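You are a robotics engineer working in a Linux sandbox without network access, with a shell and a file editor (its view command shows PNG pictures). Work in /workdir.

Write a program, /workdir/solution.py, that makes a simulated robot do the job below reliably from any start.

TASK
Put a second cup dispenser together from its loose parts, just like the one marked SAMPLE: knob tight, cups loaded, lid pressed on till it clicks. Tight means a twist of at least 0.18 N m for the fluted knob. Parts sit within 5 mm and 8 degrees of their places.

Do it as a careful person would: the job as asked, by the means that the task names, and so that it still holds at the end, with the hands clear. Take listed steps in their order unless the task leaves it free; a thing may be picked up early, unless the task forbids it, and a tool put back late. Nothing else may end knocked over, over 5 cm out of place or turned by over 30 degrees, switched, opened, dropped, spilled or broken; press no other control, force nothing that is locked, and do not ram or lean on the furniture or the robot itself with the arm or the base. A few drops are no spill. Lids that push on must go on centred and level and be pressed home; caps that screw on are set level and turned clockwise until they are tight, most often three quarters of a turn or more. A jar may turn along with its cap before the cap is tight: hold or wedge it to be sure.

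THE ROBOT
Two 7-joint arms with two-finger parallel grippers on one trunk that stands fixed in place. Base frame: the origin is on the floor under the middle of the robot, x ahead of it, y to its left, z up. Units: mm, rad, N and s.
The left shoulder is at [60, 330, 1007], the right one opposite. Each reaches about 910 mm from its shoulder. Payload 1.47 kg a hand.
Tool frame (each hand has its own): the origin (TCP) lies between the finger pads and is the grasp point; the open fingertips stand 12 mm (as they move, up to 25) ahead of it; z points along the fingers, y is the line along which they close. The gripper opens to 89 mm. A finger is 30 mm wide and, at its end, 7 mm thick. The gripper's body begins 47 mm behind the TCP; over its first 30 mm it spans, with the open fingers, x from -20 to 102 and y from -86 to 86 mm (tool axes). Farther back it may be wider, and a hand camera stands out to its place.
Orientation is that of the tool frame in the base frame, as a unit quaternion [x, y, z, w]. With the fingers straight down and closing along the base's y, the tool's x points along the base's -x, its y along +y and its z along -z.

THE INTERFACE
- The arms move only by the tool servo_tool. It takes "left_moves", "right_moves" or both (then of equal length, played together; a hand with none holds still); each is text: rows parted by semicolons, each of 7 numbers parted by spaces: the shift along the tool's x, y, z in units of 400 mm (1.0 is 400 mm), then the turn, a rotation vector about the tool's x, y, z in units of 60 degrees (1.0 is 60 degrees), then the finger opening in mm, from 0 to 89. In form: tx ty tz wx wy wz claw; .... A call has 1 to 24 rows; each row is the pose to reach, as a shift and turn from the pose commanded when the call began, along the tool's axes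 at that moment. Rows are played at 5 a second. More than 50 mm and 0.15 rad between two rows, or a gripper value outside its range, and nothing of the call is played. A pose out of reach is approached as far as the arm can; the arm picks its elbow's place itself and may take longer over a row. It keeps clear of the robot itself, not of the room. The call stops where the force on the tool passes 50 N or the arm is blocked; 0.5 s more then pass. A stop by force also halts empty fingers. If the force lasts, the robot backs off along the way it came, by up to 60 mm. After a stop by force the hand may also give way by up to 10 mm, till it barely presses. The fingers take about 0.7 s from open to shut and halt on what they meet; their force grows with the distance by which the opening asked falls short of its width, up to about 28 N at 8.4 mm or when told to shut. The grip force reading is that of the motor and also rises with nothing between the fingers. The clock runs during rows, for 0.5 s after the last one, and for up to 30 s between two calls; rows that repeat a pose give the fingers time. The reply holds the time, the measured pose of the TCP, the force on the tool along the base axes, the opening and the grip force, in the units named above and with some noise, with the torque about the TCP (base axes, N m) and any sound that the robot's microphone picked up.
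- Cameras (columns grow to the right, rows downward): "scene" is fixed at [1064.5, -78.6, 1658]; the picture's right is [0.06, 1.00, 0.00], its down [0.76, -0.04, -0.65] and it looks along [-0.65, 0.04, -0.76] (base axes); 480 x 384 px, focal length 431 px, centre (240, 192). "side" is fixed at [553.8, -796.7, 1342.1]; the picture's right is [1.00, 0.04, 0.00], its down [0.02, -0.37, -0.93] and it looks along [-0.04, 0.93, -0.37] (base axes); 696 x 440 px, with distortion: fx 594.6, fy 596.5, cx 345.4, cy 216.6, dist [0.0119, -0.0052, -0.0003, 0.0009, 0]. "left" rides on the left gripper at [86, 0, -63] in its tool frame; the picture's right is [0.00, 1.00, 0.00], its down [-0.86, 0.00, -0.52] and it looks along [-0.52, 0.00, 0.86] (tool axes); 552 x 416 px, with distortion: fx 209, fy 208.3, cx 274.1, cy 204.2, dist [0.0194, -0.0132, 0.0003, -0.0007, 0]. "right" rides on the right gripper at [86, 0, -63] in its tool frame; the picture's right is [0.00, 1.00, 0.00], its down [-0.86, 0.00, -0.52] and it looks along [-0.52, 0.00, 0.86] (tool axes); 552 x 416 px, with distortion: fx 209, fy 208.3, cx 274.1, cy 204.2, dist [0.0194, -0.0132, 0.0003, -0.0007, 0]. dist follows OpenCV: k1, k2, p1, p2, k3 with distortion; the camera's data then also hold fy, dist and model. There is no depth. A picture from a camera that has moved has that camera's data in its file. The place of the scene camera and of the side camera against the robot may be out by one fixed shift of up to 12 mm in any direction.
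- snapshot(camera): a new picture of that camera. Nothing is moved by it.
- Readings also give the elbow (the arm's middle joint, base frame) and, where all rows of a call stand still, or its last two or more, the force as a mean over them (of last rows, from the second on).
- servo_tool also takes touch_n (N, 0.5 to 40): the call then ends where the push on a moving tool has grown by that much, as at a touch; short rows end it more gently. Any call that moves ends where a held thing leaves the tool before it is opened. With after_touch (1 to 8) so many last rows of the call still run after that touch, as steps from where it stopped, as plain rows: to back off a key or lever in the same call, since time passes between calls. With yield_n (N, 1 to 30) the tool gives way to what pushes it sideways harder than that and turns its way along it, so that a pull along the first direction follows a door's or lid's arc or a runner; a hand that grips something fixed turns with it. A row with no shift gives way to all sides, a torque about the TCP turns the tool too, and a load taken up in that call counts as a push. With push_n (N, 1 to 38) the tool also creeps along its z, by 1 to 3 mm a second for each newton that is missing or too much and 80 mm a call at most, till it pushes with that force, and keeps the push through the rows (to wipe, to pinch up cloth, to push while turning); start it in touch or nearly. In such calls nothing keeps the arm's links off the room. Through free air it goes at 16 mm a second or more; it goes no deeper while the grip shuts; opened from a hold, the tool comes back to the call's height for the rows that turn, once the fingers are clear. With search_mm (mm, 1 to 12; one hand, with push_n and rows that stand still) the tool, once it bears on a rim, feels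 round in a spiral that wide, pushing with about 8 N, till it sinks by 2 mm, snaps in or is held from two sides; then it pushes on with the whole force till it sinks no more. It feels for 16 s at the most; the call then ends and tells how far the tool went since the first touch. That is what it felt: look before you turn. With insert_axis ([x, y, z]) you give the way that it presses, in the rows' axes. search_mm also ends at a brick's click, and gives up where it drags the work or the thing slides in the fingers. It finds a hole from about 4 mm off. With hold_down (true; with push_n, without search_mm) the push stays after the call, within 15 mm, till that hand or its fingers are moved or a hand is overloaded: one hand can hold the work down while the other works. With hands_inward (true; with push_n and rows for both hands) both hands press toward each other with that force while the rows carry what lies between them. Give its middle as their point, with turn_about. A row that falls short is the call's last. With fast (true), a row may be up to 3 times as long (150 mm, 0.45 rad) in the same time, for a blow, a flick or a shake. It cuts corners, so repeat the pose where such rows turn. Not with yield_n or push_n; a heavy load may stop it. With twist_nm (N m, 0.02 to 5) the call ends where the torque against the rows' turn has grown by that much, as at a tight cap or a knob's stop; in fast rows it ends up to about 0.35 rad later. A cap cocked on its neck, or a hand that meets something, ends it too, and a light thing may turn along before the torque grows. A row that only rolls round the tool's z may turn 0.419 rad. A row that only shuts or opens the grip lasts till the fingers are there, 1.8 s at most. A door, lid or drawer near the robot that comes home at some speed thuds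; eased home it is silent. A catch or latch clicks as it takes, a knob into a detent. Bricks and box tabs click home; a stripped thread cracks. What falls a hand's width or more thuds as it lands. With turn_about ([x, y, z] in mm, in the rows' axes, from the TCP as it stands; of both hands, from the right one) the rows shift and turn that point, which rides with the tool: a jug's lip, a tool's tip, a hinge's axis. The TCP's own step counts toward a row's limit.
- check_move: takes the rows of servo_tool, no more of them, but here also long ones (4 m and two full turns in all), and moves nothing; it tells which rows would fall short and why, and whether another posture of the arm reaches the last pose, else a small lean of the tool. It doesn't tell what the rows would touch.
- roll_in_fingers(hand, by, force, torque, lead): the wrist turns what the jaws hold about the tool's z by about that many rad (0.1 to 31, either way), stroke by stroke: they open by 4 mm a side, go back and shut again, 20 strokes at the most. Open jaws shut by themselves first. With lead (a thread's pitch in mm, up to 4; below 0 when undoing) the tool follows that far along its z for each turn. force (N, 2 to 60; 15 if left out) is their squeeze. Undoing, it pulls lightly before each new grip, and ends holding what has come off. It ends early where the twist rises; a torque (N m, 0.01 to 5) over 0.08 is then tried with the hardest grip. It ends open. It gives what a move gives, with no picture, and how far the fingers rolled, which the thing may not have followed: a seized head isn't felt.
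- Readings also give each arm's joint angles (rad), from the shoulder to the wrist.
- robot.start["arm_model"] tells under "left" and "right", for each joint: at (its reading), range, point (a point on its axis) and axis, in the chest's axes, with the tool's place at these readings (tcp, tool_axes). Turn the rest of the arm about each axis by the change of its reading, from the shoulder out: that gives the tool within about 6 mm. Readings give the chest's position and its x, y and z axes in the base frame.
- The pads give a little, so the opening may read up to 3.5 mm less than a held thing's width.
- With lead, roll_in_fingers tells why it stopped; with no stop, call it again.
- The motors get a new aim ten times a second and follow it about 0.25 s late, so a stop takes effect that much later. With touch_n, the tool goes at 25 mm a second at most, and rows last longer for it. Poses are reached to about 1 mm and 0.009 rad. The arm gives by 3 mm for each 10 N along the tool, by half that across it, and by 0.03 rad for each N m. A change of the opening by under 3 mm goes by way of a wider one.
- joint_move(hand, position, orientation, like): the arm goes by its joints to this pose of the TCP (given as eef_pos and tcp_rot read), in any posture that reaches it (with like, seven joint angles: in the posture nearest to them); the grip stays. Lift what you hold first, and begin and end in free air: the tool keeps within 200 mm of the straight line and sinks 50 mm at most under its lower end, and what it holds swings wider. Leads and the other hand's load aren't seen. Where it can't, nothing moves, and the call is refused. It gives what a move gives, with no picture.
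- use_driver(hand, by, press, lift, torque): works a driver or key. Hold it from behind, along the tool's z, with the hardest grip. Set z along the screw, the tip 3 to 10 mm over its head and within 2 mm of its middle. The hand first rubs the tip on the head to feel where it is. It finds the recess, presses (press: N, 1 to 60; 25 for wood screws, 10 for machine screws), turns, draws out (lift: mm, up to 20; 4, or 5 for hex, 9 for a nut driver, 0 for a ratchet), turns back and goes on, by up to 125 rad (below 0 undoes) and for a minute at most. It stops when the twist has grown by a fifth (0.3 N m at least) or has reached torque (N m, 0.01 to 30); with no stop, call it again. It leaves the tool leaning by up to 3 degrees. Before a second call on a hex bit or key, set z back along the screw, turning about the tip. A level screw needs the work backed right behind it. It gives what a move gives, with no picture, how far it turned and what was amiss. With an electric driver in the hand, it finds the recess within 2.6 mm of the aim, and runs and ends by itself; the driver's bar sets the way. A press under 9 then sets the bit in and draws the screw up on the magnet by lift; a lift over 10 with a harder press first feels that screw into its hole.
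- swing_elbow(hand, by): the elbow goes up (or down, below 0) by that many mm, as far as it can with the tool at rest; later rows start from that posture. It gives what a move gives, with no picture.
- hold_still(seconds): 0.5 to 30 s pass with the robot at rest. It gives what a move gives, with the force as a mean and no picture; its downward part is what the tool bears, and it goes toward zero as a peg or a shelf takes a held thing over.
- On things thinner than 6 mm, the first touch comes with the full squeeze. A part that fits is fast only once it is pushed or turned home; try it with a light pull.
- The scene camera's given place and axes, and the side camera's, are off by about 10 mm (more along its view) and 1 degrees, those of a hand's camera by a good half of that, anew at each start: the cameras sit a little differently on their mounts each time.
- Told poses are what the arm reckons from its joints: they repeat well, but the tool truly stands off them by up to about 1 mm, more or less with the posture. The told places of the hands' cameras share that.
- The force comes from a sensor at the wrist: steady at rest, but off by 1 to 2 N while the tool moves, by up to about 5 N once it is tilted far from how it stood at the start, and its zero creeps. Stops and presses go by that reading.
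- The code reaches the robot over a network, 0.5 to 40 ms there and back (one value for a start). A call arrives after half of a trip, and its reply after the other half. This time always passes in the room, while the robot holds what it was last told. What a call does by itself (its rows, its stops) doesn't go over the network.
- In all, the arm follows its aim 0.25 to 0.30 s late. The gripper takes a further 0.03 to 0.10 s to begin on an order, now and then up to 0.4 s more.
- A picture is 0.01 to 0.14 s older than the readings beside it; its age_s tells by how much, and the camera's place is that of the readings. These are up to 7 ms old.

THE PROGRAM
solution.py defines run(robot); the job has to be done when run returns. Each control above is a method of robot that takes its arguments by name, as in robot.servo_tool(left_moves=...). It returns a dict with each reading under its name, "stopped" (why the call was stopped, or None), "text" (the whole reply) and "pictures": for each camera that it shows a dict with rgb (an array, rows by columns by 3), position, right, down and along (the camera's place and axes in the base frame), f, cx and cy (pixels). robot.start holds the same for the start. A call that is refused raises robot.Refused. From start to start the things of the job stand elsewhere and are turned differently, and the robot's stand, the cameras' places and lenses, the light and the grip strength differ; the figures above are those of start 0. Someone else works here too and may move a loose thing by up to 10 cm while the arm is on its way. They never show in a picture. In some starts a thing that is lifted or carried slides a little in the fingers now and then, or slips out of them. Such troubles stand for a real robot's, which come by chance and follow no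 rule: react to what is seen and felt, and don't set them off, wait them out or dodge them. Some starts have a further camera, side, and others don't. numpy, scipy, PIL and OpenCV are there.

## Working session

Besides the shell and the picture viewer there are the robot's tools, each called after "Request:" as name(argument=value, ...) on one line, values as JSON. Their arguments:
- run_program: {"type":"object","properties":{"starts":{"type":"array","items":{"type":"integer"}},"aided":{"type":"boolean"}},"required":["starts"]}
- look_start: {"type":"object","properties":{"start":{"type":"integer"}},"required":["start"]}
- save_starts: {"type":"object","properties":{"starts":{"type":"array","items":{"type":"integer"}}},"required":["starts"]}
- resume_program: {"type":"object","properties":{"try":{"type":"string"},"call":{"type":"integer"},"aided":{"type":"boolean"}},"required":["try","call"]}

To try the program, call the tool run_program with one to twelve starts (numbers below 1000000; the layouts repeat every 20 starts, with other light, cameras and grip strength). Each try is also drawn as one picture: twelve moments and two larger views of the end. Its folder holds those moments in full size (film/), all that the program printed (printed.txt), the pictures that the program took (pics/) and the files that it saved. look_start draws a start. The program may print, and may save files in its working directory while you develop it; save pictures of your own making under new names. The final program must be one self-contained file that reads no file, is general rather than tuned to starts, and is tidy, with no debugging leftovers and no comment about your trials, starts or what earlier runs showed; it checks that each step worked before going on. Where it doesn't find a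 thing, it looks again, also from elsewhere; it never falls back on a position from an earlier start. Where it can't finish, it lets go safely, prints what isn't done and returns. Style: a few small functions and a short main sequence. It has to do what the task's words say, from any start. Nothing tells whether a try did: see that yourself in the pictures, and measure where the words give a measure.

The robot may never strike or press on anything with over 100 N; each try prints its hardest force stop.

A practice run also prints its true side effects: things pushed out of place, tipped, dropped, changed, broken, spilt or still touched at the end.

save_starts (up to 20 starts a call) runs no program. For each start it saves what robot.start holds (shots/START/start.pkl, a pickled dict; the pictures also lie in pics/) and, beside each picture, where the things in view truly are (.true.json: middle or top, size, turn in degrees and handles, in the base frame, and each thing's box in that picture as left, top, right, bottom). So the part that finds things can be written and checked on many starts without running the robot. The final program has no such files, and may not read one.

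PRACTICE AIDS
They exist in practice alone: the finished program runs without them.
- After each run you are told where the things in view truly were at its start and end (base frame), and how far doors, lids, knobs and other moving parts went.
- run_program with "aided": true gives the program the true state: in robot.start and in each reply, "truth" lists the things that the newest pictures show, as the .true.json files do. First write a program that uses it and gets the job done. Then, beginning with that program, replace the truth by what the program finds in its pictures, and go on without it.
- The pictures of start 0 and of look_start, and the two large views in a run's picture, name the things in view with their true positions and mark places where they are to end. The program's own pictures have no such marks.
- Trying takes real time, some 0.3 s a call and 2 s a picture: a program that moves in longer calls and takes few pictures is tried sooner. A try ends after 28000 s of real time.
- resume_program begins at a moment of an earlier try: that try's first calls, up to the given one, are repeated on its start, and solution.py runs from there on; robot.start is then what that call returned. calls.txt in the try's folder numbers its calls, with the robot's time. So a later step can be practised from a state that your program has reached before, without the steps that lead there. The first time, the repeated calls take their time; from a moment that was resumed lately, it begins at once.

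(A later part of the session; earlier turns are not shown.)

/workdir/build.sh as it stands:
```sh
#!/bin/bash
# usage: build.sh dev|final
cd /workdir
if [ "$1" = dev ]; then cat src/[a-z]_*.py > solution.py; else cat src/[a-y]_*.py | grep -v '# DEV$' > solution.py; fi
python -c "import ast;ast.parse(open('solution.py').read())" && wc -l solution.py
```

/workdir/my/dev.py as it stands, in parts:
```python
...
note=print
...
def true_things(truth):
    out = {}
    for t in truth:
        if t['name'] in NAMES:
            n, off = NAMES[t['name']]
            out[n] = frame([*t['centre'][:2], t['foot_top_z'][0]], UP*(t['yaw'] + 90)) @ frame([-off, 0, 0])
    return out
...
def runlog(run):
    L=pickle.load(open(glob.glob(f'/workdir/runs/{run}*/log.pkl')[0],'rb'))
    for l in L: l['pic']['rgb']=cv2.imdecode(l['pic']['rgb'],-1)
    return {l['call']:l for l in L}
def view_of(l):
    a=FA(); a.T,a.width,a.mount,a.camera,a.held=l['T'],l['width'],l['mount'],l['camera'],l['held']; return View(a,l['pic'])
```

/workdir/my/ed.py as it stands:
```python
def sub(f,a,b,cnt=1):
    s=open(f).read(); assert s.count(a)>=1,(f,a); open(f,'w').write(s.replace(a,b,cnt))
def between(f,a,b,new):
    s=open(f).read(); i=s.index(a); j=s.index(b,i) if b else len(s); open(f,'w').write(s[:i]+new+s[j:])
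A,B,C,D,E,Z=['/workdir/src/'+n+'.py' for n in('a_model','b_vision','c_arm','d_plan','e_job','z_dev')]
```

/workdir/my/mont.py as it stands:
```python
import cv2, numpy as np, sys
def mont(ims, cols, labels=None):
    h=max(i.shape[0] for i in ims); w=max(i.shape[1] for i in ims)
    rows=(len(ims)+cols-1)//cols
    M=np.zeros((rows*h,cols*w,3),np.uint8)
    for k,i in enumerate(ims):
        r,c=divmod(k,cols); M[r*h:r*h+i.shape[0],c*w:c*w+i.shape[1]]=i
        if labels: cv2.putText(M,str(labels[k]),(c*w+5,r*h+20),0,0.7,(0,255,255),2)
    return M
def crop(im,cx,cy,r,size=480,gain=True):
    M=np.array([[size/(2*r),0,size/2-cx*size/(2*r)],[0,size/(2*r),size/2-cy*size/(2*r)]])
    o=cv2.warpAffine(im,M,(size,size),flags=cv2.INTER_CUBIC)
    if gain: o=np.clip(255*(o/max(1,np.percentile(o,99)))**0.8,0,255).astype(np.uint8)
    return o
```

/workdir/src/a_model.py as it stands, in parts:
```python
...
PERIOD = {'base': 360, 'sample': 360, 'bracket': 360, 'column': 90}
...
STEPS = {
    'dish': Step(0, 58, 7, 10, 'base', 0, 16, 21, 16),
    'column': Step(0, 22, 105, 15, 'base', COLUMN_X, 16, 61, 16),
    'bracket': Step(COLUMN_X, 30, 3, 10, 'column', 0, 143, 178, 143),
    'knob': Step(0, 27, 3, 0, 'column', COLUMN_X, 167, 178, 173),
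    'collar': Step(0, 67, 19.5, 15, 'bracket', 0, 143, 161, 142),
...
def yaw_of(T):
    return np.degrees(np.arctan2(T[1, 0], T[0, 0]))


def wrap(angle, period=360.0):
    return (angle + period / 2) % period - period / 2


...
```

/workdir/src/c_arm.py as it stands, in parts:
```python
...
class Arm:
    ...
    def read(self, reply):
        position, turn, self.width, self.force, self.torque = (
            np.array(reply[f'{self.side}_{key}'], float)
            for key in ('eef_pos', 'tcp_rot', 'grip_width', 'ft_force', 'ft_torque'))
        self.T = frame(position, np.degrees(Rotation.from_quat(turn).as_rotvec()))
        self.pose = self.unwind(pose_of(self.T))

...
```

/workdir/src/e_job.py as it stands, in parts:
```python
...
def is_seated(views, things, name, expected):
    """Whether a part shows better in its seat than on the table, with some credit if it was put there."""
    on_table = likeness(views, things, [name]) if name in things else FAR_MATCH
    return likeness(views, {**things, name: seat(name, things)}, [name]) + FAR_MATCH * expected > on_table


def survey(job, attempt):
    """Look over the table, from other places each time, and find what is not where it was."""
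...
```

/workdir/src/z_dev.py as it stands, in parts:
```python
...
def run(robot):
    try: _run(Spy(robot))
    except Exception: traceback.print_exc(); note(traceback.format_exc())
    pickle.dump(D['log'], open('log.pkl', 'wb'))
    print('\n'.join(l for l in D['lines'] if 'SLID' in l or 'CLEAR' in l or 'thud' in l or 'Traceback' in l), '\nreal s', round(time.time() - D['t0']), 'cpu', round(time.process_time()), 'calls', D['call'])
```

Request:
run_program(starts=[51,52,53,56,57,58,59,60,61,62,63,64], aided=true)

```text
start 51: the program ran to its end; ended at 21 s after 10 calls; force stops 0; side effects: none; picture: runs/016_start51/film.png
truly, at the start (base frame, mm): dispenser base middle [438.0, -38.0, 930.0], turned 3.0 degrees; drip dish middle [411.0, 137.0, 909.0], turned 89.0 degrees; square column middle [445.0, -155.0, 981.0], turned -122.0 degrees; ring bracket middle [453.0, -286.0, 912.0], turned 115.0 degrees; collar middle [501.0, 131.0, 917.0], turned -95.0 degrees; clear tube middle [570.0, -174.0, 937.0], turned -4.0 degrees; cup stack middle [651.0, -180.0, 968.0], turned -156.0 degrees; fluted knob middle [400.0, 69.0, 908.0], turned -85.0 degrees; dispenser lid middle [575.0, -63.0, 915.0], turned -70.0 degrees; sample cup dispenser middle [644.0, 84.0, 1031.0], turned -35.0 degrees; scanner power key middle [635.0, -280.0, 924.0], slid to -0.0 (shut 0.0, open 2.0); scan key middle [667.0, -280.0, 924.0], slid to -0.0 (shut 0.0, open 2.0)
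truly, at the end (base frame, mm): dispenser base middle [438.0, -38.0, 930.0], turned 3.0 degrees; drip dish middle [411.0, 137.0, 909.0], turned 89.0 degrees; square column middle [445.0, -155.0, 981.0], turned -122.0 degrees; ring bracket middle [453.0, -286.0, 912.0], turned 115.0 degrees; collar middle [501.0, 131.0, 917.0], turned -95.0 degrees; clear tube middle [570.0, -174.0, 937.0], turned -4.0 degrees; cup stack middle [651.0, -180.0, 968.0], turned -156.0 degrees; fluted knob middle [400.0, 69.0, 908.0], turned -85.0 degrees; dispenser lid middle [575.0, -63.0, 915.0], turned -70.0 degrees
truly, parts that move: scanner power key slides from 0 (shut) to 2 (open) mm: -0 at the start, -0 to -0 on the way, -0 at the end; scan key slides from 0 (shut) to 2 (open) mm: -0 at the start, -0 to -0 on the way, -0 at the end
Traceback (most recent call last):
  File "solution.py", line 1181, in run
    try: _run(Spy(robot))
         ~~~~^^^^^^^^^^^^
  File "solution.py", line 1099, in run
    survey(job, attempt)
    ~~~~~~^^^^^^^^^^^^^^
  File "solution.py", line 1162, in g
    r = f(*a, **k); after(r, *a, **k); return r
  File "solution.py", line 864, in survey
    job.assembly = built + [current] * is_seated(views, things, current, current in job.assembly)
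                           ~~~~~~~~~~^~~~~~~~~~~~~~~~~~~~~~~~~~~~~~~~~~~~~~~~~~~~~~~~~~~~~~~~~~~~
TypeError: can't multiply sequence by non-int of type 'numpy.bool'
 10  491 Traceback (most recent call last):
  File "solution.py", line 1181, in run
    try: _run(Spy(robot))
         ~~~~^^^^^^^^^^^^
  File "solution.py", line 1099, in run
    survey(job, attempt)
    ~~~~~~^^^^^^^^^^^^^^
  File "solution.py", line 1162, in g
    r = f(*a, **k); after(r, *a, **k); return r
  File "solution.py", line 864, in survey
    job.assembly = built + [current] * is_seated(views, things, current, current in job.assembly)
                           ~~~~~~~~~~^~~~~~~~~~~~~~~~~~~~~~~~~~~~~~~~~~~~~~~~~~~~~~~~~~~~~~~~~~~~
TypeError: can't multiply sequence by non-int of type 'numpy.bool'
 
real s 491 cpu 85 calls 10

start 52: the program ran to its end; ended at 21 s after 10 calls; force stops 0; side effects: none; picture: runs/016_start52/film.png
truly, at the start (base frame, mm): dispenser base middle [521.0, 5.0, 930.0], turned -42.0 degrees; drip dish middle [343.0, 86.0, 909.0], turned 75.0 degrees; square column middle [538.0, -116.0, 981.0], turned -31.0 degrees; ring bracket middle [719.0, -177.0, 912.0], turned 163.0 degrees; collar middle [432.0, 128.0, 917.0], turned -49.0 degrees; clear tube middle [728.0, 82.0, 937.0], turned 136.0 degrees; cup stack middle [676.0, -25.0, 968.0], turned -4.0 degrees; fluted knob middle [582.0, -88.0, 908.0], turned -179.0 degrees; dispenser lid middle [651.0, 124.0, 915.0], turned 147.0 degrees; sample cup dispenser middle [537.0, 233.0, 1031.0], turned 10.0 degrees
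truly, at the end (base frame, mm): dispenser base middle [521.0, 5.0, 930.0], turned -42.0 degrees; drip dish middle [343.0, 86.0, 909.0], turned 75.0 degrees; square column middle [538.0, -116.0, 981.0], turned -31.0 degrees; ring bracket middle [719.0, -177.0, 912.0], turned 163.0 degrees; collar middle [432.0, 128.0, 917.0], turned -49.0 degrees; clear tube middle [728.0, 82.0, 937.0], turned 136.0 degrees; cup stack middle [676.0, -25.0, 968.0], turned -4.0 degrees; fluted knob middle [582.0, -88.0, 908.0], turned -179.0 degrees; dispenser lid middle [651.0, 124.0, 915.0], turned 147.0 degrees; sample cup dispenser middle [537.0, 233.0, 1031.0], turned 10.0 degrees; gift bag cord middle [679.0, 521.0, 1276.0]
Traceback (most recent call last):
  File "solution.py", line 1181, in run
    try: _run(Spy(robot))
         ~~~~^^^^^^^^^^^^
  File "solution.py", line 1099, in run
    survey(job, attempt)
    ~~~~~~^^^^^^^^^^^^^^
  File "solution.py", line 1162, in g
    r = f(*a, **k); after(r, *a, **k); return r
  File "solution.py", line 864, in survey
    job.assembly = built + [current] * is_seated(views, things, current, current in job.assembly)
                           ~~~~~~~~~~^~~~~~~~~~~~~~~~~~~~~~~~~~~~~~~~~~~~~~~~~~~~~~~~~~~~~~~~~~~~
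TypeError: can't multiply sequence by non-int of type 'numpy.bool'
 10  438 Traceback (most recent call last):
  File "solution.py", line 1181, in run
    try: _run(Spy(robot))
         ~~~~^^^^^^^^^^^^
  File "solution.py", line 1099, in run
    survey(job, attempt)
    ~~~~~~^^^^^^^^^^^^^^
  File "solution.py", line 1162, in g
    r = f(*a, **k); after(r, *a, **k); return r
  File "solution.py", line 864, in survey
    job.assembly = built + [current] * is_seated(views, things, current, current in job.assembly)
                           ~~~~~~~~~~^~~~~~~~~~~~~~~~~~~~~~~~~~~~~~~~~~~~~~~~~~~~~~~~~~~~~~~~~~~~
TypeError: can't multiply sequence by non-int of type 'numpy.bool'
 
real s 438 cpu 82 calls 10

start 53: the program ran to its end; ended at 21 s after 10 calls; force stops 0; side effects: none; picture: runs/016_start53/film.png
truly, at the start (base frame, mm): dispenser base middle [501.0, -83.0, 930.0], turned -139.0 degrees; drip dish middle [313.0, 43.0, 909.0], turned -61.0 degrees; square column middle [602.0, -144.0, 981.0], turned -56.0 degrees; ring bracket middle [640.0, -245.0, 912.0], turned 58.0 degrees; collar middle [401.0, 82.0, 917.0], turned -55.0 degrees; clear tube middle [700.0, -25.0, 937.0], turned 109.0 degrees; cup stack middle [720.0, -183.0, 968.0], turned 77.0 degrees; fluted knob middle [616.0, 3.0, 908.0], turned 160.0 degrees; dispenser lid middle [664.0, 80.0, 915.0], turned -114.0 degrees; sample cup dispenser middle [538.0, 162.0, 1031.0], turned 10.0 degrees; flat gift bag middle [684.0, 455.0, 1108.0], turned -45.0 degrees
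truly, at the end (base frame, mm): dispenser base middle [501.0, -83.0, 930.0], turned -139.0 degrees; drip dish middle [313.0, 43.0, 909.0], turned -61.0 degrees; square column middle [602.0, -144.0, 981.0], turned -56.0 degrees; ring bracket middle [640.0, -245.0, 912.0], turned 58.0 degrees; collar middle [401.0, 82.0, 917.0], turned -55.0 degrees; clear tube middle [700.0, -25.0, 937.0], turned 109.0 degrees; cup stack middle [720.0, -183.0, 968.0], turned 77.0 degrees; fluted knob middle [616.0, 3.0, 908.0], turned 160.0 degrees; dispenser lid middle [664.0, 80.0, 915.0], turned -114.0 degrees; gift bag cord middle [679.0, 450.0, 1276.0]
Traceback (most recent call last):
  File "solution.py", line 1181, in run
    try: _run(Spy(robot))
         ~~~~^^^^^^^^^^^^
  File "solution.py", line 1099, in run
    survey(job, attempt)
    ~~~~~~^^^^^^^^^^^^^^
  File "solution.py", line 1162, in g
    r = f(*a, **k); after(r, *a, **k); return r
  File "solution.py", line 864, in survey
    job.assembly = built + [current] * is_seated(views, things, current, current in job.assembly)
                           ~~~~~~~~~~^~~~~~~~~~~~~~~~~~~~~~~~~~~~~~~~~~~~~~~~~~~~~~~~~~~~~~~~~~~~
TypeError: can't multiply sequence by non-int of type 'numpy.bool'
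 10  422 Traceback (most recent call last):
  File "solution.py", line 1181, in run
    try: _run(Spy(robot))
         ~~~~^^^^^^^^^^^^
  File "solution.py", line 1099, in run
    survey(job, attempt)
    ~~~~~~^^^^^^^^^^^^^^
  File "solution.py", line 1162, in g
    r = f(*a, **k); after(r, *a, **k); return r
  File "solution.py", line 864, in survey
    job.assembly = built + [current] * is_seated(views, things, current, current in job.assembly)
                           ~~~~~~~~~~^~~~~~~~~~~~~~~~~~~~~~~~~~~~~~~~~~~~~~~~~~~~~~~~~~~~~~~~~~~~
TypeError: can't multiply sequence by non-int of type 'numpy.bool'
 
real s 423 cpu 82 calls 10

start 56: the program ran to its end; ended at 21 s after 10 calls; force stops 0; side effects: none; picture: runs/016_start56/film.png
truly, at the start (base frame, mm): dispenser base middle [447.0, 0.0, 930.0], turned -138.0 degrees; drip dish middle [372.0, 167.0, 909.0], turned 140.0 degrees; square column middle [595.0, 6.0, 981.0], turned -62.0 degrees; ring bracket middle [642.0, -109.0, 912.0], turned -127.0 degrees; collar middle [620.0, 142.0, 917.0], turned 43.0 degrees; clear tube middle [557.0, 78.0, 937.0], turned -53.0 degrees; cup stack middle [663.0, 40.0, 968.0], turned -70.0 degrees; fluted knob middle [339.0, 238.0, 908.0], turned 88.0 degrees; dispenser lid middle [285.0, 110.0, 915.0], turned -79.0 degrees; sample cup dispenser middle [502.0, 268.0, 1031.0], turned 10.0 degrees
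truly, at the end (base frame, mm): dispenser base middle [447.0, 0.0, 930.0], turned -138.0 degrees; drip dish middle [372.0, 167.0, 909.0], turned 140.0 degrees; square column middle [595.0, 6.0, 981.0], turned -62.0 degrees; ring bracket middle [642.0, -109.0, 912.0], turned -127.0 degrees; collar middle [620.0, 142.0, 917.0], turned 43.0 degrees; clear tube middle [557.0, 78.0, 937.0], turned -53.0 degrees; cup stack middle [663.0, 40.0, 968.0], turned -70.0 degrees; fluted knob middle [339.0, 238.0, 908.0], turned 88.0 degrees; dispenser lid middle [285.0, 110.0, 915.0], turned -79.0 degrees; sample cup dispenser middle [502.0, 268.0, 1031.0], turned 10.0 degrees; gift bag cord middle [644.0, 556.0, 1276.0]
Traceback (most recent call last):
  File "solution.py", line 1181, in run
    try: _run(Spy(robot))
         ~~~~^^^^^^^^^^^^
  File "solution.py", line 1099, in run
    survey(job, attempt)
    ~~~~~~^^^^^^^^^^^^^^
  File "solution.py", line 1162, in g
    r = f(*a, **k); after(r, *a, **k); return r
  File "solution.py", line 864, in survey
    job.assembly = built + [current] * is_seated(views, things, current, current in job.assembly)
                           ~~~~~~~~~~^~~~~~~~~~~~~~~~~~~~~~~~~~~~~~~~~~~~~~~~~~~~~~~~~~~~~~~~~~~~
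TypeError: can't multiply sequence by non-int of type 'numpy.bool'
 10  445 Traceback (most recent call last):
  File "solution.py", line 1181, in run
    try: _run(Spy(robot))
         ~~~~^^^^^^^^^^^^
  File "solution.py", line 1099, in run
    survey(job, attempt)
    ~~~~~~^^^^^^^^^^^^^^
  File "solution.py", line 1162, in g
    r = f(*a, **k); after(r, *a, **k); return r
  File "solution.py", line 864, in survey
    job.assembly = built + [current] * is_seated(views, things, current, current in job.assembly)
                           ~~~~~~~~~~^~~~~~~~~~~~~~~~~~~~~~~~~~~~~~~~~~~~~~~~~~~~~~~~~~~~~~~~~~~~
TypeError: can't multiply sequence by non-int of type 'numpy.bool'
 
real s 445 cpu 85 calls 10

start 57: the program ran to its end; ended at 21 s after 10 calls; force stops 0; side effects: none; picture: runs/016_start57/film.png
truly, at the start (base frame, mm): dispenser base middle [540.0, -55.0, 930.0], turned -46.0 degrees; drip dish middle [362.0, 9.0, 909.0], turned -63.0 degrees; square column middle [446.0, -107.0, 981.0], turned -63.0 degrees; ring bracket middle [708.0, -265.0, 912.0], turned -166.0 degrees; collar middle [434.0, 72.0, 917.0], turned -44.0 degrees; clear tube middle [745.0, -10.0, 937.0], turned 43.0 degrees; cup stack middle [670.0, -87.0, 968.0], turned -15.0 degrees; fluted knob middle [622.0, -189.0, 908.0], turned 83.0 degrees; dispenser lid middle [680.0, 58.0, 915.0], turned 67.0 degrees; sample cup dispenser middle [538.0, 162.0, 1031.0], turned 10.0 degrees
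truly, at the end (base frame, mm): dispenser base middle [540.0, -55.0, 930.0], turned -46.0 degrees; drip dish middle [362.0, 9.0, 909.0], turned -63.0 degrees; square column middle [446.0, -107.0, 981.0], turned -63.0 degrees; ring bracket middle [708.0, -265.0, 912.0], turned -166.0 degrees; collar middle [434.0, 72.0, 917.0], turned -44.0 degrees; clear tube middle [745.0, -10.0, 937.0], turned 43.0 degrees; cup stack middle [670.0, -87.0, 968.0], turned -15.0 degrees; fluted knob middle [622.0, -189.0, 908.0], turned 83.0 degrees; dispenser lid middle [680.0, 58.0, 915.0], turned 67.0 degrees; gift bag cord middle [679.0, 450.0, 1276.0]
Traceback (most recent call last):
  File "solution.py", line 1181, in run
    try: _run(Spy(robot))
         ~~~~^^^^^^^^^^^^
  File "solution.py", line 1099, in run
    survey(job, attempt)
    ~~~~~~^^^^^^^^^^^^^^
  File "solution.py", line 1162, in g
    r = f(*a, **k); after(r, *a, **k); return r
  File "solution.py", line 864, in survey
    job.assembly = built + [current] * is_seated(views, things, current, current in job.assembly)
                           ~~~~~~~~~~^~~~~~~~~~~~~~~~~~~~~~~~~~~~~~~~~~~~~~~~~~~~~~~~~~~~~~~~~~~~
TypeError: can't multiply sequence by non-int of type 'numpy.bool'
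 10  483 Traceback (most recent call last):
  File "solution.py", line 1181, in run
    try: _run(Spy(robot))
         ~~~~^^^^^^^^^^^^
  File "solution.py", line 1099, in run
    survey(job, attempt)
    ~~~~~~^^^^^^^^^^^^^^
  File "solution.py", line 1162, in g
    r = f(*a, **k); after(r, *a, **k); return r
  File "solution.py", line 864, in survey
    job.assembly = built + [current] * is_seated(views, things, current, current in job.assembly)
                           ~~~~~~~~~~^~~~~~~~~~~~~~~~~~~~~~~~~~~~~~~~~~~~~~~~~~~~~~~~~~~~~~~~~~~~
TypeError: can't multiply sequence by non-int of type 'numpy.bool'
 
real s 483 cpu 83 calls 10

start 58: the program ran to its end; ended at 21 s after 10 calls; force stops 0; side effects: none; picture: runs/016_start58/film.png
truly, at the start (base frame, mm): dispenser base middle [550.0, -10.0, 930.0], turned -90.0 degrees; drip dish middle [423.0, -7.0, 909.0], turned 11.0 degrees; square column middle [563.0, -118.0, 981.0], turned -124.0 degrees; ring bracket middle [516.0, -263.0, 912.0], turned 70.0 degrees; collar middle [522.0, 125.0, 917.0], turned 2.0 degrees; clear tube middle [732.0, -119.0, 937.0], turned -78.0 degrees; cup stack middle [646.0, -141.0, 968.0], turned -111.0 degrees; fluted knob middle [498.0, 196.0, 908.0], turned 76.0 degrees; dispenser lid middle [704.0, -23.0, 915.0], turned -80.0 degrees; sample cup dispenser middle [694.0, 134.0, 1031.0], turned -35.0 degrees; scanner power key middle [685.0, -230.0, 924.0], slid to -0.0 (shut 0.0, open 2.0)
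truly, at the end (base frame, mm): dispenser base middle [550.0, -10.0, 930.0], turned -90.0 degrees; drip dish middle [423.0, -7.0, 909.0], turned 11.0 degrees; square column middle [563.0, -118.0, 981.0], turned -124.0 degrees; ring bracket middle [516.0, -263.0, 912.0], turned 70.0 degrees; collar middle [522.0, 125.0, 917.0], turned 2.0 degrees; clear tube middle [732.0, -119.0, 937.0], turned -78.0 degrees; cup stack middle [646.0, -141.0, 968.0], turned -111.0 degrees; fluted knob middle [498.0, 196.0, 908.0], turned 76.0 degrees; dispenser lid middle [704.0, -23.0, 915.0], turned -80.0 degrees
truly, parts that move: scanner power key slides from 0 (shut) to 2 (open) mm: -0 at the start, -0 to -0 on the way, -0 at the end; scan key slides from 0 (shut) to 2 (open) mm: -0 at the start, -0 to -0 on the way, -0 at the end
Traceback (most recent call last):
  File "solution.py", line 1181, in run
    try: _run(Spy(robot))
         ~~~~^^^^^^^^^^^^
  File "solution.py", line 1099, in run
    survey(job, attempt)
    ~~~~~~^^^^^^^^^^^^^^
  File "solution.py", line 1162, in g
    r = f(*a, **k); after(r, *a, **k); return r
  File "solution.py", line 864, in survey
    job.assembly = built + [current] * is_seated(views, things, current, current in job.assembly)
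                           ~~~~~~~~~~^~~~~~~~~~~~~~~~~~~~~~~~~~~~~~~~~~~~~~~~~~~~~~~~~~~~~~~~~~~~
TypeError: can't multiply sequence by non-int of type 'numpy.bool'
 10  399 Traceback (most recent call last):
  File "solution.py", line 1181, in run
    try: _run(Spy(robot))
         ~~~~^^^^^^^^^^^^
  File "solution.py", line 1099, in run
    survey(job, attempt)
    ~~~~~~^^^^^^^^^^^^^^
  File "solution.py", line 1162, in g
    r = f(*a, **k); after(r, *a, **k); return r
  File "solution.py", line 864, in survey
    job.assembly = built + [current] * is_seated(views, things, current, current in job.assembly)
                           ~~~~~~~~~~^~~~~~~~~~~~~~~~~~~~~~~~~~~~~~~~~~~~~~~~~~~~~~~~~~~~~~~~~~~~
TypeError: can't multiply sequence by non-int of type 'numpy.bool'
 
real s 399 cpu 82 calls 10

start 59: the program ran to its end; ended at 21 s after 10 calls; force stops 0; side effects: none; picture: runs/016_start59/film.png
truly, at the start (base frame, mm): dispenser base middle [545.0, -49.0, 930.0], turned -43.0 degrees; drip dish middle [433.0, -125.0, 909.0], turned 177.0 degrees; square column middle [549.0, -188.0, 981.0], turned -39.0 degrees; ring bracket middle [650.0, -248.0, 912.0], turned 116.0 degrees; collar middle [358.0, 3.0, 917.0], turned -66.0 degrees; clear tube middle [724.0, -2.0, 937.0], turned -168.0 degrees; cup stack middle [699.0, -124.0, 968.0], turned -147.0 degrees; fluted knob middle [426.0, 40.0, 908.0], turned 130.0 degrees; dispenser lid middle [644.0, 64.0, 915.0], turned -46.0 degrees; sample cup dispenser middle [538.0, 162.0, 1031.0], turned 10.0 degrees
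truly, at the end (base frame, mm): dispenser base middle [545.0, -49.0, 930.0], turned -43.0 degrees; drip dish middle [433.0, -125.0, 909.0], turned 177.0 degrees; square column middle [549.0, -188.0, 981.0], turned -39.0 degrees; ring bracket middle [650.0, -248.0, 912.0], turned 116.0 degrees; collar middle [358.0, 3.0, 917.0], turned -66.0 degrees; clear tube middle [724.0, -2.0, 937.0], turned -168.0 degrees; cup stack middle [699.0, -124.0, 968.0], turned -147.0 degrees; fluted knob middle [426.0, 40.0, 908.0], turned 130.0 degrees; dispenser lid middle [644.0, 64.0, 915.0], turned -46.0 degrees; gift bag cord middle [679.0, 450.0, 1276.0]
Traceback (most recent call last):
  File "solution.py", line 1181, in run
    try: _run(Spy(robot))
         ~~~~^^^^^^^^^^^^
  File "solution.py", line 1099, in run
    survey(job, attempt)
    ~~~~~~^^^^^^^^^^^^^^
  File "solution.py", line 1162, in g
    r = f(*a, **k); after(r, *a, **k); return r
  File "solution.py", line 864, in survey
    job.assembly = built + [current] * is_seated(views, things, current, current in job.assembly)
                           ~~~~~~~~~~^~~~~~~~~~~~~~~~~~~~~~~~~~~~~~~~~~~~~~~~~~~~~~~~~~~~~~~~~~~~
TypeError: can't multiply sequence by non-int of type 'numpy.bool'
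 10  439 Traceback (most recent call last):
  File "solution.py", line 1181, in run
    try: _run(Spy(robot))
         ~~~~^^^^^^^^^^^^
  File "solution.py", line 1099, in run
    survey(job, attempt)
    ~~~~~~^^^^^^^^^^^^^^
  File "solution.py", line 1162, in g
    r = f(*a, **k); after(r, *a, **k); return r
  File "solution.py", line 864, in survey
    job.assembly = built + [current] * is_seated(views, things, current, current in job.assembly)
                           ~~~~~~~~~~^~~~~~~~~~~~~~~~~~~~~~~~~~~~~~~~~~~~~~~~~~~~~~~~~~~~~~~~~~~~
TypeError: can't multiply sequence by non-int of type 'numpy.bool'
 
real s 439 cpu 81 calls 10

start 60: the program ran to its end; ended at 21 s after 10 calls; force stops 0; side effects: none; picture: runs/016_start60/film.png
truly, at the start (base frame, mm): dispenser base middle [523.0, -60.0, 930.0], turned -60.0 degrees; drip dish middle [356.0, 94.0, 909.0], turned -151.0 degrees; square column middle [612.0, -109.0, 981.0], turned -45.0 degrees; ring bracket middle [701.0, -227.0, 912.0], turned 63.0 degrees; collar middle [429.0, 33.0, 917.0], turned 65.0 degrees; clear tube middle [745.0, 10.0, 937.0], turned -81.0 degrees; cup stack middle [686.0, -69.0, 968.0], turned 13.0 degrees; fluted knob middle [524.0, -218.0, 908.0], turned -151.0 degrees; dispenser lid middle [644.0, 41.0, 915.0], turned -49.0 degrees; sample cup dispenser middle [538.0, 162.0, 1031.0], turned 10.0 degrees
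truly, at the end (base frame, mm): dispenser base middle [523.0, -60.0, 930.0], turned -60.0 degrees; drip dish middle [356.0, 94.0, 909.0], turned -151.0 degrees; square column middle [612.0, -109.0, 981.0], turned -45.0 degrees; ring bracket middle [701.0, -227.0, 912.0], turned 63.0 degrees; collar middle [429.0, 33.0, 917.0], turned 65.0 degrees; clear tube middle [745.0, 10.0, 937.0], turned -81.0 degrees; cup stack middle [686.0, -69.0, 968.0], turned 13.0 degrees; fluted knob middle [524.0, -218.0, 908.0], turned -151.0 degrees; dispenser lid middle [644.0, 41.0, 915.0], turned -49.0 degrees; gift bag cord middle [679.0, 450.0, 1276.0]
Traceback (most recent call last):
  File "solution.py", line 1181, in run
    try: _run(Spy(robot))
         ~~~~^^^^^^^^^^^^
  File "solution.py", line 1099, in run
    survey(job, attempt)
    ~~~~~~^^^^^^^^^^^^^^
  File "solution.py", line 1162, in g
    r = f(*a, **k); after(r, *a, **k); return r
  File "solution.py", line 864, in survey
    job.assembly = built + [current] * is_seated(views, things, current, current in job.assembly)
                           ~~~~~~~~~~^~~~~~~~~~~~~~~~~~~~~~~~~~~~~~~~~~~~~~~~~~~~~~~~~~~~~~~~~~~~
TypeError: can't multiply sequence by non-int of type 'numpy.bool'
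 10  480 Traceback (most recent call last):
  File "solution.py", line 1181, in run
    try: _run(Spy(robot))
         ~~~~^^^^^^^^^^^^
  File "solution.py", line 1099, in run
    survey(job, attempt)
    ~~~~~~^^^^^^^^^^^^^^
  File "solution.py", line 1162, in g
    r = f(*a, **k); after(r, *a, **k); return r
  File "solution.py", line 864, in survey
    job.assembly = built + [current] * is_seated(views, things, current, current in job.assembly)
                           ~~~~~~~~~~^~~~~~~~~~~~~~~~~~~~~~~~~~~~~~~~~~~~~~~~~~~~~~~~~~~~~~~~~~~~
TypeError: can't multiply sequence by non-int of type 'numpy.bool'
 
real s 480 cpu 83 calls 10

start 61: the program ran to its end; ended at 21 s after 10 calls; force stops 0; side effects: none; picture: runs/016_start61/film.png
truly, at the start (base frame, mm): dispenser base middle [499.0, 25.0, 930.0], turned -44.0 degrees; drip dish middle [330.0, 92.0, 909.0], turned -102.0 degrees; square column middle [564.0, -58.0, 981.0], turned -55.0 degrees; ring bracket middle [679.0, -230.0, 912.0], turned -134.0 degrees; collar middle [440.0, 124.0, 917.0], turned -41.0 degrees; clear tube middle [544.0, -145.0, 937.0], turned 47.0 degrees; cup stack middle [716.0, 22.0, 968.0], turned -146.0 degrees; fluted knob middle [432.0, -62.0, 908.0], turned 27.0 degrees; dispenser lid middle [625.0, 76.0, 915.0], turned -41.0 degrees; sample cup dispenser middle [537.0, 233.0, 1031.0], turned 10.0 degrees
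truly, at the end (base frame, mm): dispenser base middle [499.0, 25.0, 930.0], turned -44.0 degrees; drip dish middle [330.0, 92.0, 909.0], turned -102.0 degrees; square column middle [564.0, -58.0, 981.0], turned -55.0 degrees; ring bracket middle [679.0, -230.0, 912.0], turned -134.0 degrees; collar middle [440.0, 124.0, 917.0], turned -41.0 degrees; clear tube middle [544.0, -145.0, 937.0], turned 47.0 degrees; cup stack middle [716.0, 22.0, 968.0], turned -146.0 degrees; fluted knob middle [432.0, -62.0, 908.0], turned 27.0 degrees; dispenser lid middle [625.0, 76.0, 915.0], turned -41.0 degrees; sample cup dispenser middle [537.0, 233.0, 1031.0], turned 10.0 degrees; gift bag cord middle [679.0, 521.0, 1276.0]
Traceback (most recent call last):
  File "solution.py", line 1181, in run
    try: _run(Spy(robot))
         ~~~~^^^^^^^^^^^^
  File "solution.py", line 1099, in run
    survey(job, attempt)
    ~~~~~~^^^^^^^^^^^^^^
  File "solution.py", line 1162, in g
    r = f(*a, **k); after(r, *a, **k); return r
  File "solution.py", line 864, in survey
    job.assembly = built + [current] * is_seated(views, things, current, current in job.assembly)
                           ~~~~~~~~~~^~~~~~~~~~~~~~~~~~~~~~~~~~~~~~~~~~~~~~~~~~~~~~~~~~~~~~~~~~~~
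TypeError: can't multiply sequence by non-int of type 'numpy.bool'
 10  398 Traceback (most recent call last):
  File "solution.py", line 1181, in run
    try: _run(Spy(robot))
         ~~~~^^^^^^^^^^^^
  File "solution.py", line 1099, in run
    survey(job, attempt)
    ~~~~~~^^^^^^^^^^^^^^
  File "solution.py", line 1162, in g
    r = f(*a, **k); after(r, *a, **k); return r
  File "solution.py", line 864, in survey
    job.assembly = built + [current] * is_seated(views, things, current, current in job.assembly)
                           ~~~~~~~~~~^~~~~~~~~~~~~~~~~~~~~~~~~~~~~~~~~~~~~~~~~~~~~~~~~~~~~~~~~~~~
TypeError: can't multiply sequence by non-int of type 'numpy.bool'
 
real s 398 cpu 82 calls 10

start 62: the program ran to its end; ended at 21 s after 10 calls; force stops 0; side effects: none; picture: runs/016_start62/film.png
truly, at the start (base frame, mm): dispenser base middle [473.0, -13.0, 930.0], turned 52.0 degrees; drip dish middle [303.0, 30.0, 909.0], turned 70.0 degrees; square column middle [535.0, -123.0, 981.0], turned -33.0 degrees; ring bracket middle [627.0, -174.0, 912.0], turned 72.0 degrees; collar middle [394.0, 107.0, 917.0], turned -129.0 degrees; clear tube middle [695.0, -75.0, 937.0], turned 129.0 degrees; cup stack middle [747.0, 1.0, 968.0], turned -30.0 degrees; fluted knob middle [467.0, -141.0, 908.0], turned -47.0 degrees; dispenser lid middle [678.0, 55.0, 915.0], turned -46.0 degrees; sample cup dispenser middle [538.0, 162.0, 1031.0], turned 10.0 degrees; gift bag cord middle [679.0, 450.0, 1276.0]
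truly, at the end (base frame, mm): dispenser base middle [473.0, -13.0, 930.0], turned 52.0 degrees; drip dish middle [303.0, 30.0, 909.0], turned 70.0 degrees; square column middle [535.0, -123.0, 981.0], turned -33.0 degrees; ring bracket middle [627.0, -174.0, 912.0], turned 72.0 degrees; collar middle [394.0, 107.0, 917.0], turned -129.0 degrees; clear tube middle [695.0, -75.0, 937.0], turned 129.0 degrees; cup stack middle [747.0, 1.0, 968.0], turned -30.0 degrees; fluted knob middle [467.0, -141.0, 908.0], turned -47.0 degrees; dispenser lid middle [678.0, 55.0, 915.0], turned -46.0 degrees; gift bag cord middle [679.0, 450.0, 1276.0]
Traceback (most recent call last):
  File "solution.py", line 1181, in run
    try: _run(Spy(robot))
         ~~~~^^^^^^^^^^^^
  File "solution.py", line 1099, in run
    survey(job, attempt)
    ~~~~~~^^^^^^^^^^^^^^
  File "solution.py", line 1162, in g
    r = f(*a, **k); after(r, *a, **k); return r
  File "solution.py", line 864, in survey
    job.assembly = built + [current] * is_seated(views, things, current, current in job.assembly)
                           ~~~~~~~~~~^~~~~~~~~~~~~~~~~~~~~~~~~~~~~~~~~~~~~~~~~~~~~~~~~~~~~~~~~~~~
TypeError: can't multiply sequence by non-int of type 'numpy.bool'
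 10  438 Traceback (most recent call last):
  File "solution.py", line 1181, in run
    try: _run(Spy(robot))
         ~~~~^^^^^^^^^^^^
  File "solution.py", line 1099, in run
    survey(job, attempt)
    ~~~~~~^^^^^^^^^^^^^^
  File "solution.py", line 1162, in g
    r = f(*a, **k); after(r, *a, **k); return r
  File "solution.py", line 864, in survey
    job.assembly = built + [current] * is_seated(views, things, current, current in job.assembly)
                           ~~~~~~~~~~^~~~~~~~~~~~~~~~~~~~~~~~~~~~~~~~~~~~~~~~~~~~~~~~~~~~~~~~~~~~
TypeError: can't multiply sequence by non-int of type 'numpy.bool'
 
real s 438 cpu 84 calls 10

start 63: the program ran to its end; ended at 21 s after 10 calls; force stops 0; side effects: none; picture: runs/016_start63/film.png
truly, at the start (base frame, mm): dispenser base middle [537.0, 28.0, 930.0], turned -45.0 degrees; drip dish middle [431.0, -35.0, 909.0], turned -36.0 degrees; square column middle [612.0, 107.0, 981.0], turned -76.0 degrees; ring bracket middle [591.0, -100.0, 912.0], turned -48.0 degrees; collar middle [384.0, 173.0, 917.0], turned 50.0 degrees; clear tube middle [694.0, 65.0, 937.0], turned 171.0 degrees; cup stack middle [732.0, -191.0, 968.0], turned 168.0 degrees; fluted knob middle [656.0, -25.0, 908.0], turned 12.0 degrees; dispenser lid middle [342.0, 84.0, 915.0], turned 122.0 degrees; sample cup dispenser middle [537.0, 233.0, 1031.0], turned 10.0 degrees
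truly, at the end (base frame, mm): dispenser base middle [537.0, 28.0, 930.0], turned -45.0 degrees; drip dish middle [431.0, -35.0, 909.0], turned -36.0 degrees; square column middle [612.0, 107.0, 981.0], turned -76.0 degrees; ring bracket middle [591.0, -100.0, 912.0], turned -48.0 degrees; collar middle [384.0, 173.0, 917.0], turned 50.0 degrees; clear tube middle [694.0, 65.0, 937.0], turned 171.0 degrees; cup stack middle [732.0, -191.0, 968.0], turned 168.0 degrees; fluted knob middle [656.0, -25.0, 908.0], turned 12.0 degrees; dispenser lid middle [342.0, 84.0, 915.0], turned 122.0 degrees; sample cup dispenser middle [537.0, 233.0, 1031.0], turned 10.0 degrees; gift bag cord middle [679.0, 521.0, 1276.0]
Traceback (most recent call last):
  File "solution.py", line 1181, in run
    try: _run(Spy(robot))
         ~~~~^^^^^^^^^^^^
  File "solution.py", line 1099, in run
    survey(job, attempt)
    ~~~~~~^^^^^^^^^^^^^^
  File "solution.py", line 1162, in g
    r = f(*a, **k); after(r, *a, **k); return r
  File "solution.py", line 864, in survey
    job.assembly = built + [current] * is_seated(views, things, current, current in job.assembly)
                           ~~~~~~~~~~^~~~~~~~~~~~~~~~~~~~~~~~~~~~~~~~~~~~~~~~~~~~~~~~~~~~~~~~~~~~
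TypeError: can't multiply sequence by non-int of type 'numpy.bool'
 10  408 Traceback (most recent call last):
  File "solution.py", line 1181, in run
    try: _run(Spy(robot))
         ~~~~^^^^^^^^^^^^
  File "solution.py", line 1099, in run
    survey(job, attempt)
    ~~~~~~^^^^^^^^^^^^^^
  File "solution.py", line 1162, in g
    r = f(*a, **k); after(r, *a, **k); return r
  File "solution.py", line 864, in survey
    job.assembly = built + [current] * is_seated(views, things, current, current in job.assembly)
                           ~~~~~~~~~~^~~~~~~~~~~~~~~~~~~~~~~~~~~~~~~~~~~~~~~~~~~~~~~~~~~~~~~~~~~~
TypeError: can't multiply sequence by non-int of type 'numpy.bool'
 
real s 408 cpu 80 calls 10

start 64: the program ran to its end; ended at 21 s after 10 calls; force stops 0; side effects: none; picture: runs/016_start64/film.png
truly, at the start (base frame, mm): dispenser base middle [550.0, -10.0, 930.0], turned -90.0 degrees; drip dish middle [465.0, 227.0, 909.0], turned 109.0 degrees; square column middle [561.0, -136.0, 981.0], turned -122.0 degrees; ring bracket middle [537.0, -246.0, 912.0], turned -69.0 degrees; collar middle [500.0, 126.0, 917.0], turned -119.0 degrees; clear tube middle [653.0, -134.0, 937.0], turned -79.0 degrees; cup stack middle [427.0, -35.0, 968.0], turned 103.0 degrees; fluted knob middle [506.0, -106.0, 908.0], turned -49.0 degrees; dispenser lid middle [714.0, -28.0, 915.0], turned -106.0 degrees; sample cup dispenser middle [694.0, 134.0, 1031.0], turned -35.0 degrees; scanner power key middle [685.0, -230.0, 924.0], slid to -0.0 (shut 0.0, open 2.0); scan key middle [717.0, -230.0, 924.0], slid to -0.0 (shut 0.0, open 2.0); pocket scanner middle [716.0, -230.0, 912.0], turned -90.0 degrees
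truly, at the end (base frame, mm): dispenser base middle [550.0, -10.0, 930.0], turned -90.0 degrees; drip dish middle [465.0, 227.0, 909.0], turned 109.0 degrees; square column middle [561.0, -136.0, 981.0], turned -122.0 degrees; ring bracket middle [537.0, -246.0, 912.0], turned -69.0 degrees; collar middle [500.0, 126.0, 917.0], turned -119.0 degrees; clear tube middle [653.0, -134.0, 937.0], turned -79.0 degrees; cup stack middle [427.0, -35.0, 968.0], turned 103.0 degrees; fluted knob middle [506.0, -106.0, 908.0], turned -49.0 degrees; dispenser lid middle [714.0, -28.0, 915.0], turned -106.0 degrees
truly, parts that move: scanner power key slides from 0 (shut) to 2 (open) mm: -0 at the start, -0 to -0 on the way, -0 at the end; scan key slides from 0 (shut) to 2 (open) mm: -0 at the start, -0 to -0 on the way, -0 at the end
Traceback (most recent call last):
  File "solution.py", line 1181, in run
    try: _run(Spy(robot))
         ~~~~^^^^^^^^^^^^
  File "solution.py", line 1099, in run
    survey(job, attempt)
    ~~~~~~^^^^^^^^^^^^^^
  File "solution.py", line 1162, in g
    r = f(*a, **k); after(r, *a, **k); return r
  File "solution.py", line 864, in survey
    job.assembly = built + [current] * is_seated(views, things, current, current in job.assembly)
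                           ~~~~~~~~~~^~~~~~~~~~~~~~~~~~~~~~~~~~~~~~~~~~~~~~~~~~~~~~~~~~~~~~~~~~~~
TypeError: can't multiply sequence by non-int of type 'numpy.bool'
 10  465 Traceback (most recent call last):
  File "solution.py", line 1181, in run
    try: _run(Spy(robot))
         ~~~~^^^^^^^^^^^^
  File "solution.py", line 1099, in run
    survey(job, attempt)
    ~~~~~~^^^^^^^^^^^^^^
  File "solution.py", line 1162, in g
    r = f(*a, **k); after(r, *a, **k); return r
  File "solution.py", line 864, in survey
    job.assembly = built + [current] * is_seated(views, things, current, current in job.assembly)
                           ~~~~~~~~~~^~~~~~~~~~~~~~~~~~~~~~~~~~~~~~~~~~~~~~~~~~~~~~~~~~~~~~~~~~~~
TypeError: can't multiply sequence by non-int of type 'numpy.bool'
 
real s 465 cpu 84 calls 10
```

```bash
cd /workdir && cat > /tmp/e.py <<'EOF'
exec(open('my/ed.py').read())
sub(E,"    job.assembly = built + [current] * is_seated(views, things, current, current in job.assembly)\n","    job.assembly = built + [current] if is_seated(views, things, current, current in job.assembly) else built\n")
sub(Z,"except Exception: traceback.print_exc(); note(traceback.format_exc())","except Exception as e: note(traceback.format_exc()); print('CRASH', repr(e))")
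sub(Z," or 'Traceback' in l)",")")
EOF
python /tmp/e.py; cat > my/t25.py <<'EOF'
# replay logged re-surveys through the real survey(): run call nassembly
exec(open('my/dev.py').read())
a=sys.argv[1:]
for run,call,k in zip(a[::3],a[1::3],a[2::3]):
    L=list(runlog(run).values()); i=[j for j,l in enumerate(L) if l['call']==int(call)][0]
    V=[view_of(l) for l in L[i:i+4]]; tr={}
    for l in L[i:i+4]: tr.update(true_things(l['truth']))
    job=type('J',(),{})(); job.things=dict(L[i]['things']); job.todo=list(L[i]['todo']); job.assembly=['base']+list(STEPS)[:int(k)]; job.first_views=[]; job.arms=[]
    look_around=lambda j,s:V; t0=time.process_time()
    try: survey(job,1)
    except Setback as e: print('setback',e)
    print(run,job.assembly,' '.join(f"{n}:{(T-tr[n])[:3,3].round(1)}"+(f"{wrap(yaw_of(T)-yaw_of(tr[n]),PERIOD[n]):.1f}" if n in PERIOD else '') for n,T in job.things.items() if n in tr),int(time.process_time()-t0))
EOF
export OMP_NUM_THREADS=1 OPENBLAS_NUM_THREADS=1; (python my/t25.py 015_start52 207 4 015_start51 217 4 015_start49 58 1 & python my/t25.py 015_start53 206 4 015_start47 168 4  015_start51 21 0; wait) 2>&1 | cut -c1-400; grep -n "snapshot" runs/015_start52/calls.txt | sed -n '30,36p' | cut -c1-80; python - <<'EOF'
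import pickle
print([l['call'] for l in pickle.load(open('/workdir/runs/015_start52/log.pkl','rb'))][30:42],[l['call'] for l in pickle.load(open('/workdir/runs/015_start56/log.pkl','rb'))][20:42])
EOF
```

```text
Traceback (most recent call last):
  File "/workdir/my/t25.py", line 5, in <module>
    L=list(runlog(run).values()); i=[j for j,l in enumerate(L) if l['call']==int(call)][0]
                                    ~~~~~~~~~~~~~~~~~~~~~~~~~~~~~~~~~~~~~~~~~~~~~~~~~~~^^^
IndexError: list index out of range
015_start53 ['base', 'dish', 'column', 'bracket', 'knob'] base:[-0.  -0.7 -0. ]-0.4 sample:[-0.5 -0.6 -0. ]0.5 tube:[ 0.7 -0.8  0. ] cups:[-1.1 -0.9 -0. ] collar:[ 0.4  0.5 -0. ] dish:[-0.4 -0.1 -0. ] lid:[ 0.2 -1.   0. ] column:[ 0.2 -1.1 -0. ]-0.4 bracket:[-0.6 -1.2 -0. ]0.6 knob:[ 0.2 -1.1 -0. ] 5
015_start47 ['base', 'dish', 'column', 'bracket', 'knob'] base:[ 0.4  0.8 -0. ]-1.2 sample:[ 1.8 -0.5  0. ]-0.3 tube:[ 0.8 -0.7  0. ] cups:[ 0.1 -0.5 -0. ] lid:[-0.3 -0.8 -0. ] dish:[-0.6  0.8 -0. ] column:[ 0.4  0.3 -0. ]-0.2 bracket:[-0.1  0.3 -0. ]-0.2 knob:[ 0.4  0.3 -0. ] collar:[-0.1  0.6  0. ] 10
015_start51 ['base'] base:[ 0.6 -1.4 -0. ]0.1 sample:[ 0.7 -1.1 -0. ]1.2 knob:[-0.  -0.3 -0. ] tube:[ 0.9 -1.7  0. ] bracket:[ 0.1 -1.9  0. ]0.1 cups:[ 0.2 -1.   0. ] column:[-0.3 -0.6 -0. ]-0.3 lid:[ 0.2 -1.4 -0. ] collar:[-0.1 -0.  -0. ] dish:[-0.1 -1.6  0. ] 6
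204:204 422.1 s snapshot
208:208 431.4 s snapshot
210:210 435.1 s snapshot
213:213 441.1 s snapshot
215:215 444.8 s snapshot
218:218 457.9 s snapshot
220:220 459.2 s snapshot
[208, 210, 213, 215, 218, 220, 226, 228, 233, 235, 242, 244] [72, 74, 76, 82, 84, 175, 179, 181, 184, 186, 190, 192, 198, 200, 208, 210, 213, 215, 218, 221, 223, 226]
```

```bash
cd /workdir && export OMP_NUM_THREADS=1 OPENBLAS_NUM_THREADS=1; (python my/t25.py 015_start52 208 4 015_start51 217 4 & python my/t25.py  015_start49 58 1 015_start56 179 4; wait) 2>&1 | cut -c1-400; ./build.sh dev; python -m pyflakes solution.py 2>&1 | head
```

```text
015_start52 ['base', 'dish', 'column', 'bracket', 'knob'] base:[-0.5 -0.5 -0. ]-0.0 sample:[-0.7  0.1  0. ]0.7 tube:[0.2 0.  0. ] collar:[-1.   0.5 -0. ] dish:[-1.   0.3 -0. ] lid:[-1.  -0.7  0. ] column:[-0.7 -0.3 -0. ]-0.0 bracket:[-0.1 -1.  -0. ]1.0 cups:[-0.6 -0.   0. ] knob:[-0.7 -0.3 -0. ] 8
015_start51 ['base', 'dish', 'column', 'bracket', 'knob'] base:[ 0.5 -0.9 -0. ]0.2 sample:[ 0.7 -1.1 -0. ]1.2 tube:[ 0.6 -2.1  0. ] cups:[-0.1 -1.1  0. ] lid:[ 0.1 -1.8 -0. ] dish:[ 0.3 -0.  -0. ] column:[-0.3 -1.4 -0. ]0.2 bracket:[-0.1 -1.4 -0. ]0.2 knob:[-0.3 -1.4 -0. ] collar:[ 0.  -0.6 -0. ] 8
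015_start49 ['base', 'dish'] sample:[-2.8 -1.  -0. ]0.8 base:[-0.4 -1.3 -0. ]-0.3 bracket:[ 0.5 -2.5  0. ]0.7 tube:[ 1.  -1.4  0. ] knob:[-0.3 -1.9 -0. ] cups:[ 0.1 -1.6  0. ] collar:[ 1.  -1.6 -0. ] dish:[ 0.6 -1.2 -0. ] lid:[-0.7 -1.5  0. ] column:[ 0.1 -1.5  0. ]-1.6 13
015_start56 ['base', 'dish', 'column', 'bracket', 'knob'] base:[ 0.7 -0.1 -0. ]-0.1 sample:[0.9 0.3 0. ]0.0 tube:[ 0.7 -0.3  0. ] cups:[0.9 0.6 0. ] lid:[ 0.4  0.1 -0. ] collar:[-0.7 -0.7 -0. ] dish:[ 0.4  1.5 -0. ] column:[ 0.4 -0.3  0. ]-0.1 bracket:[ 0.5  0.6 -0. ]-0.1 knob:[ 0.4 -0.3  0. ] 8
1184 solution.py
python3.13: No module named pyflakes
```

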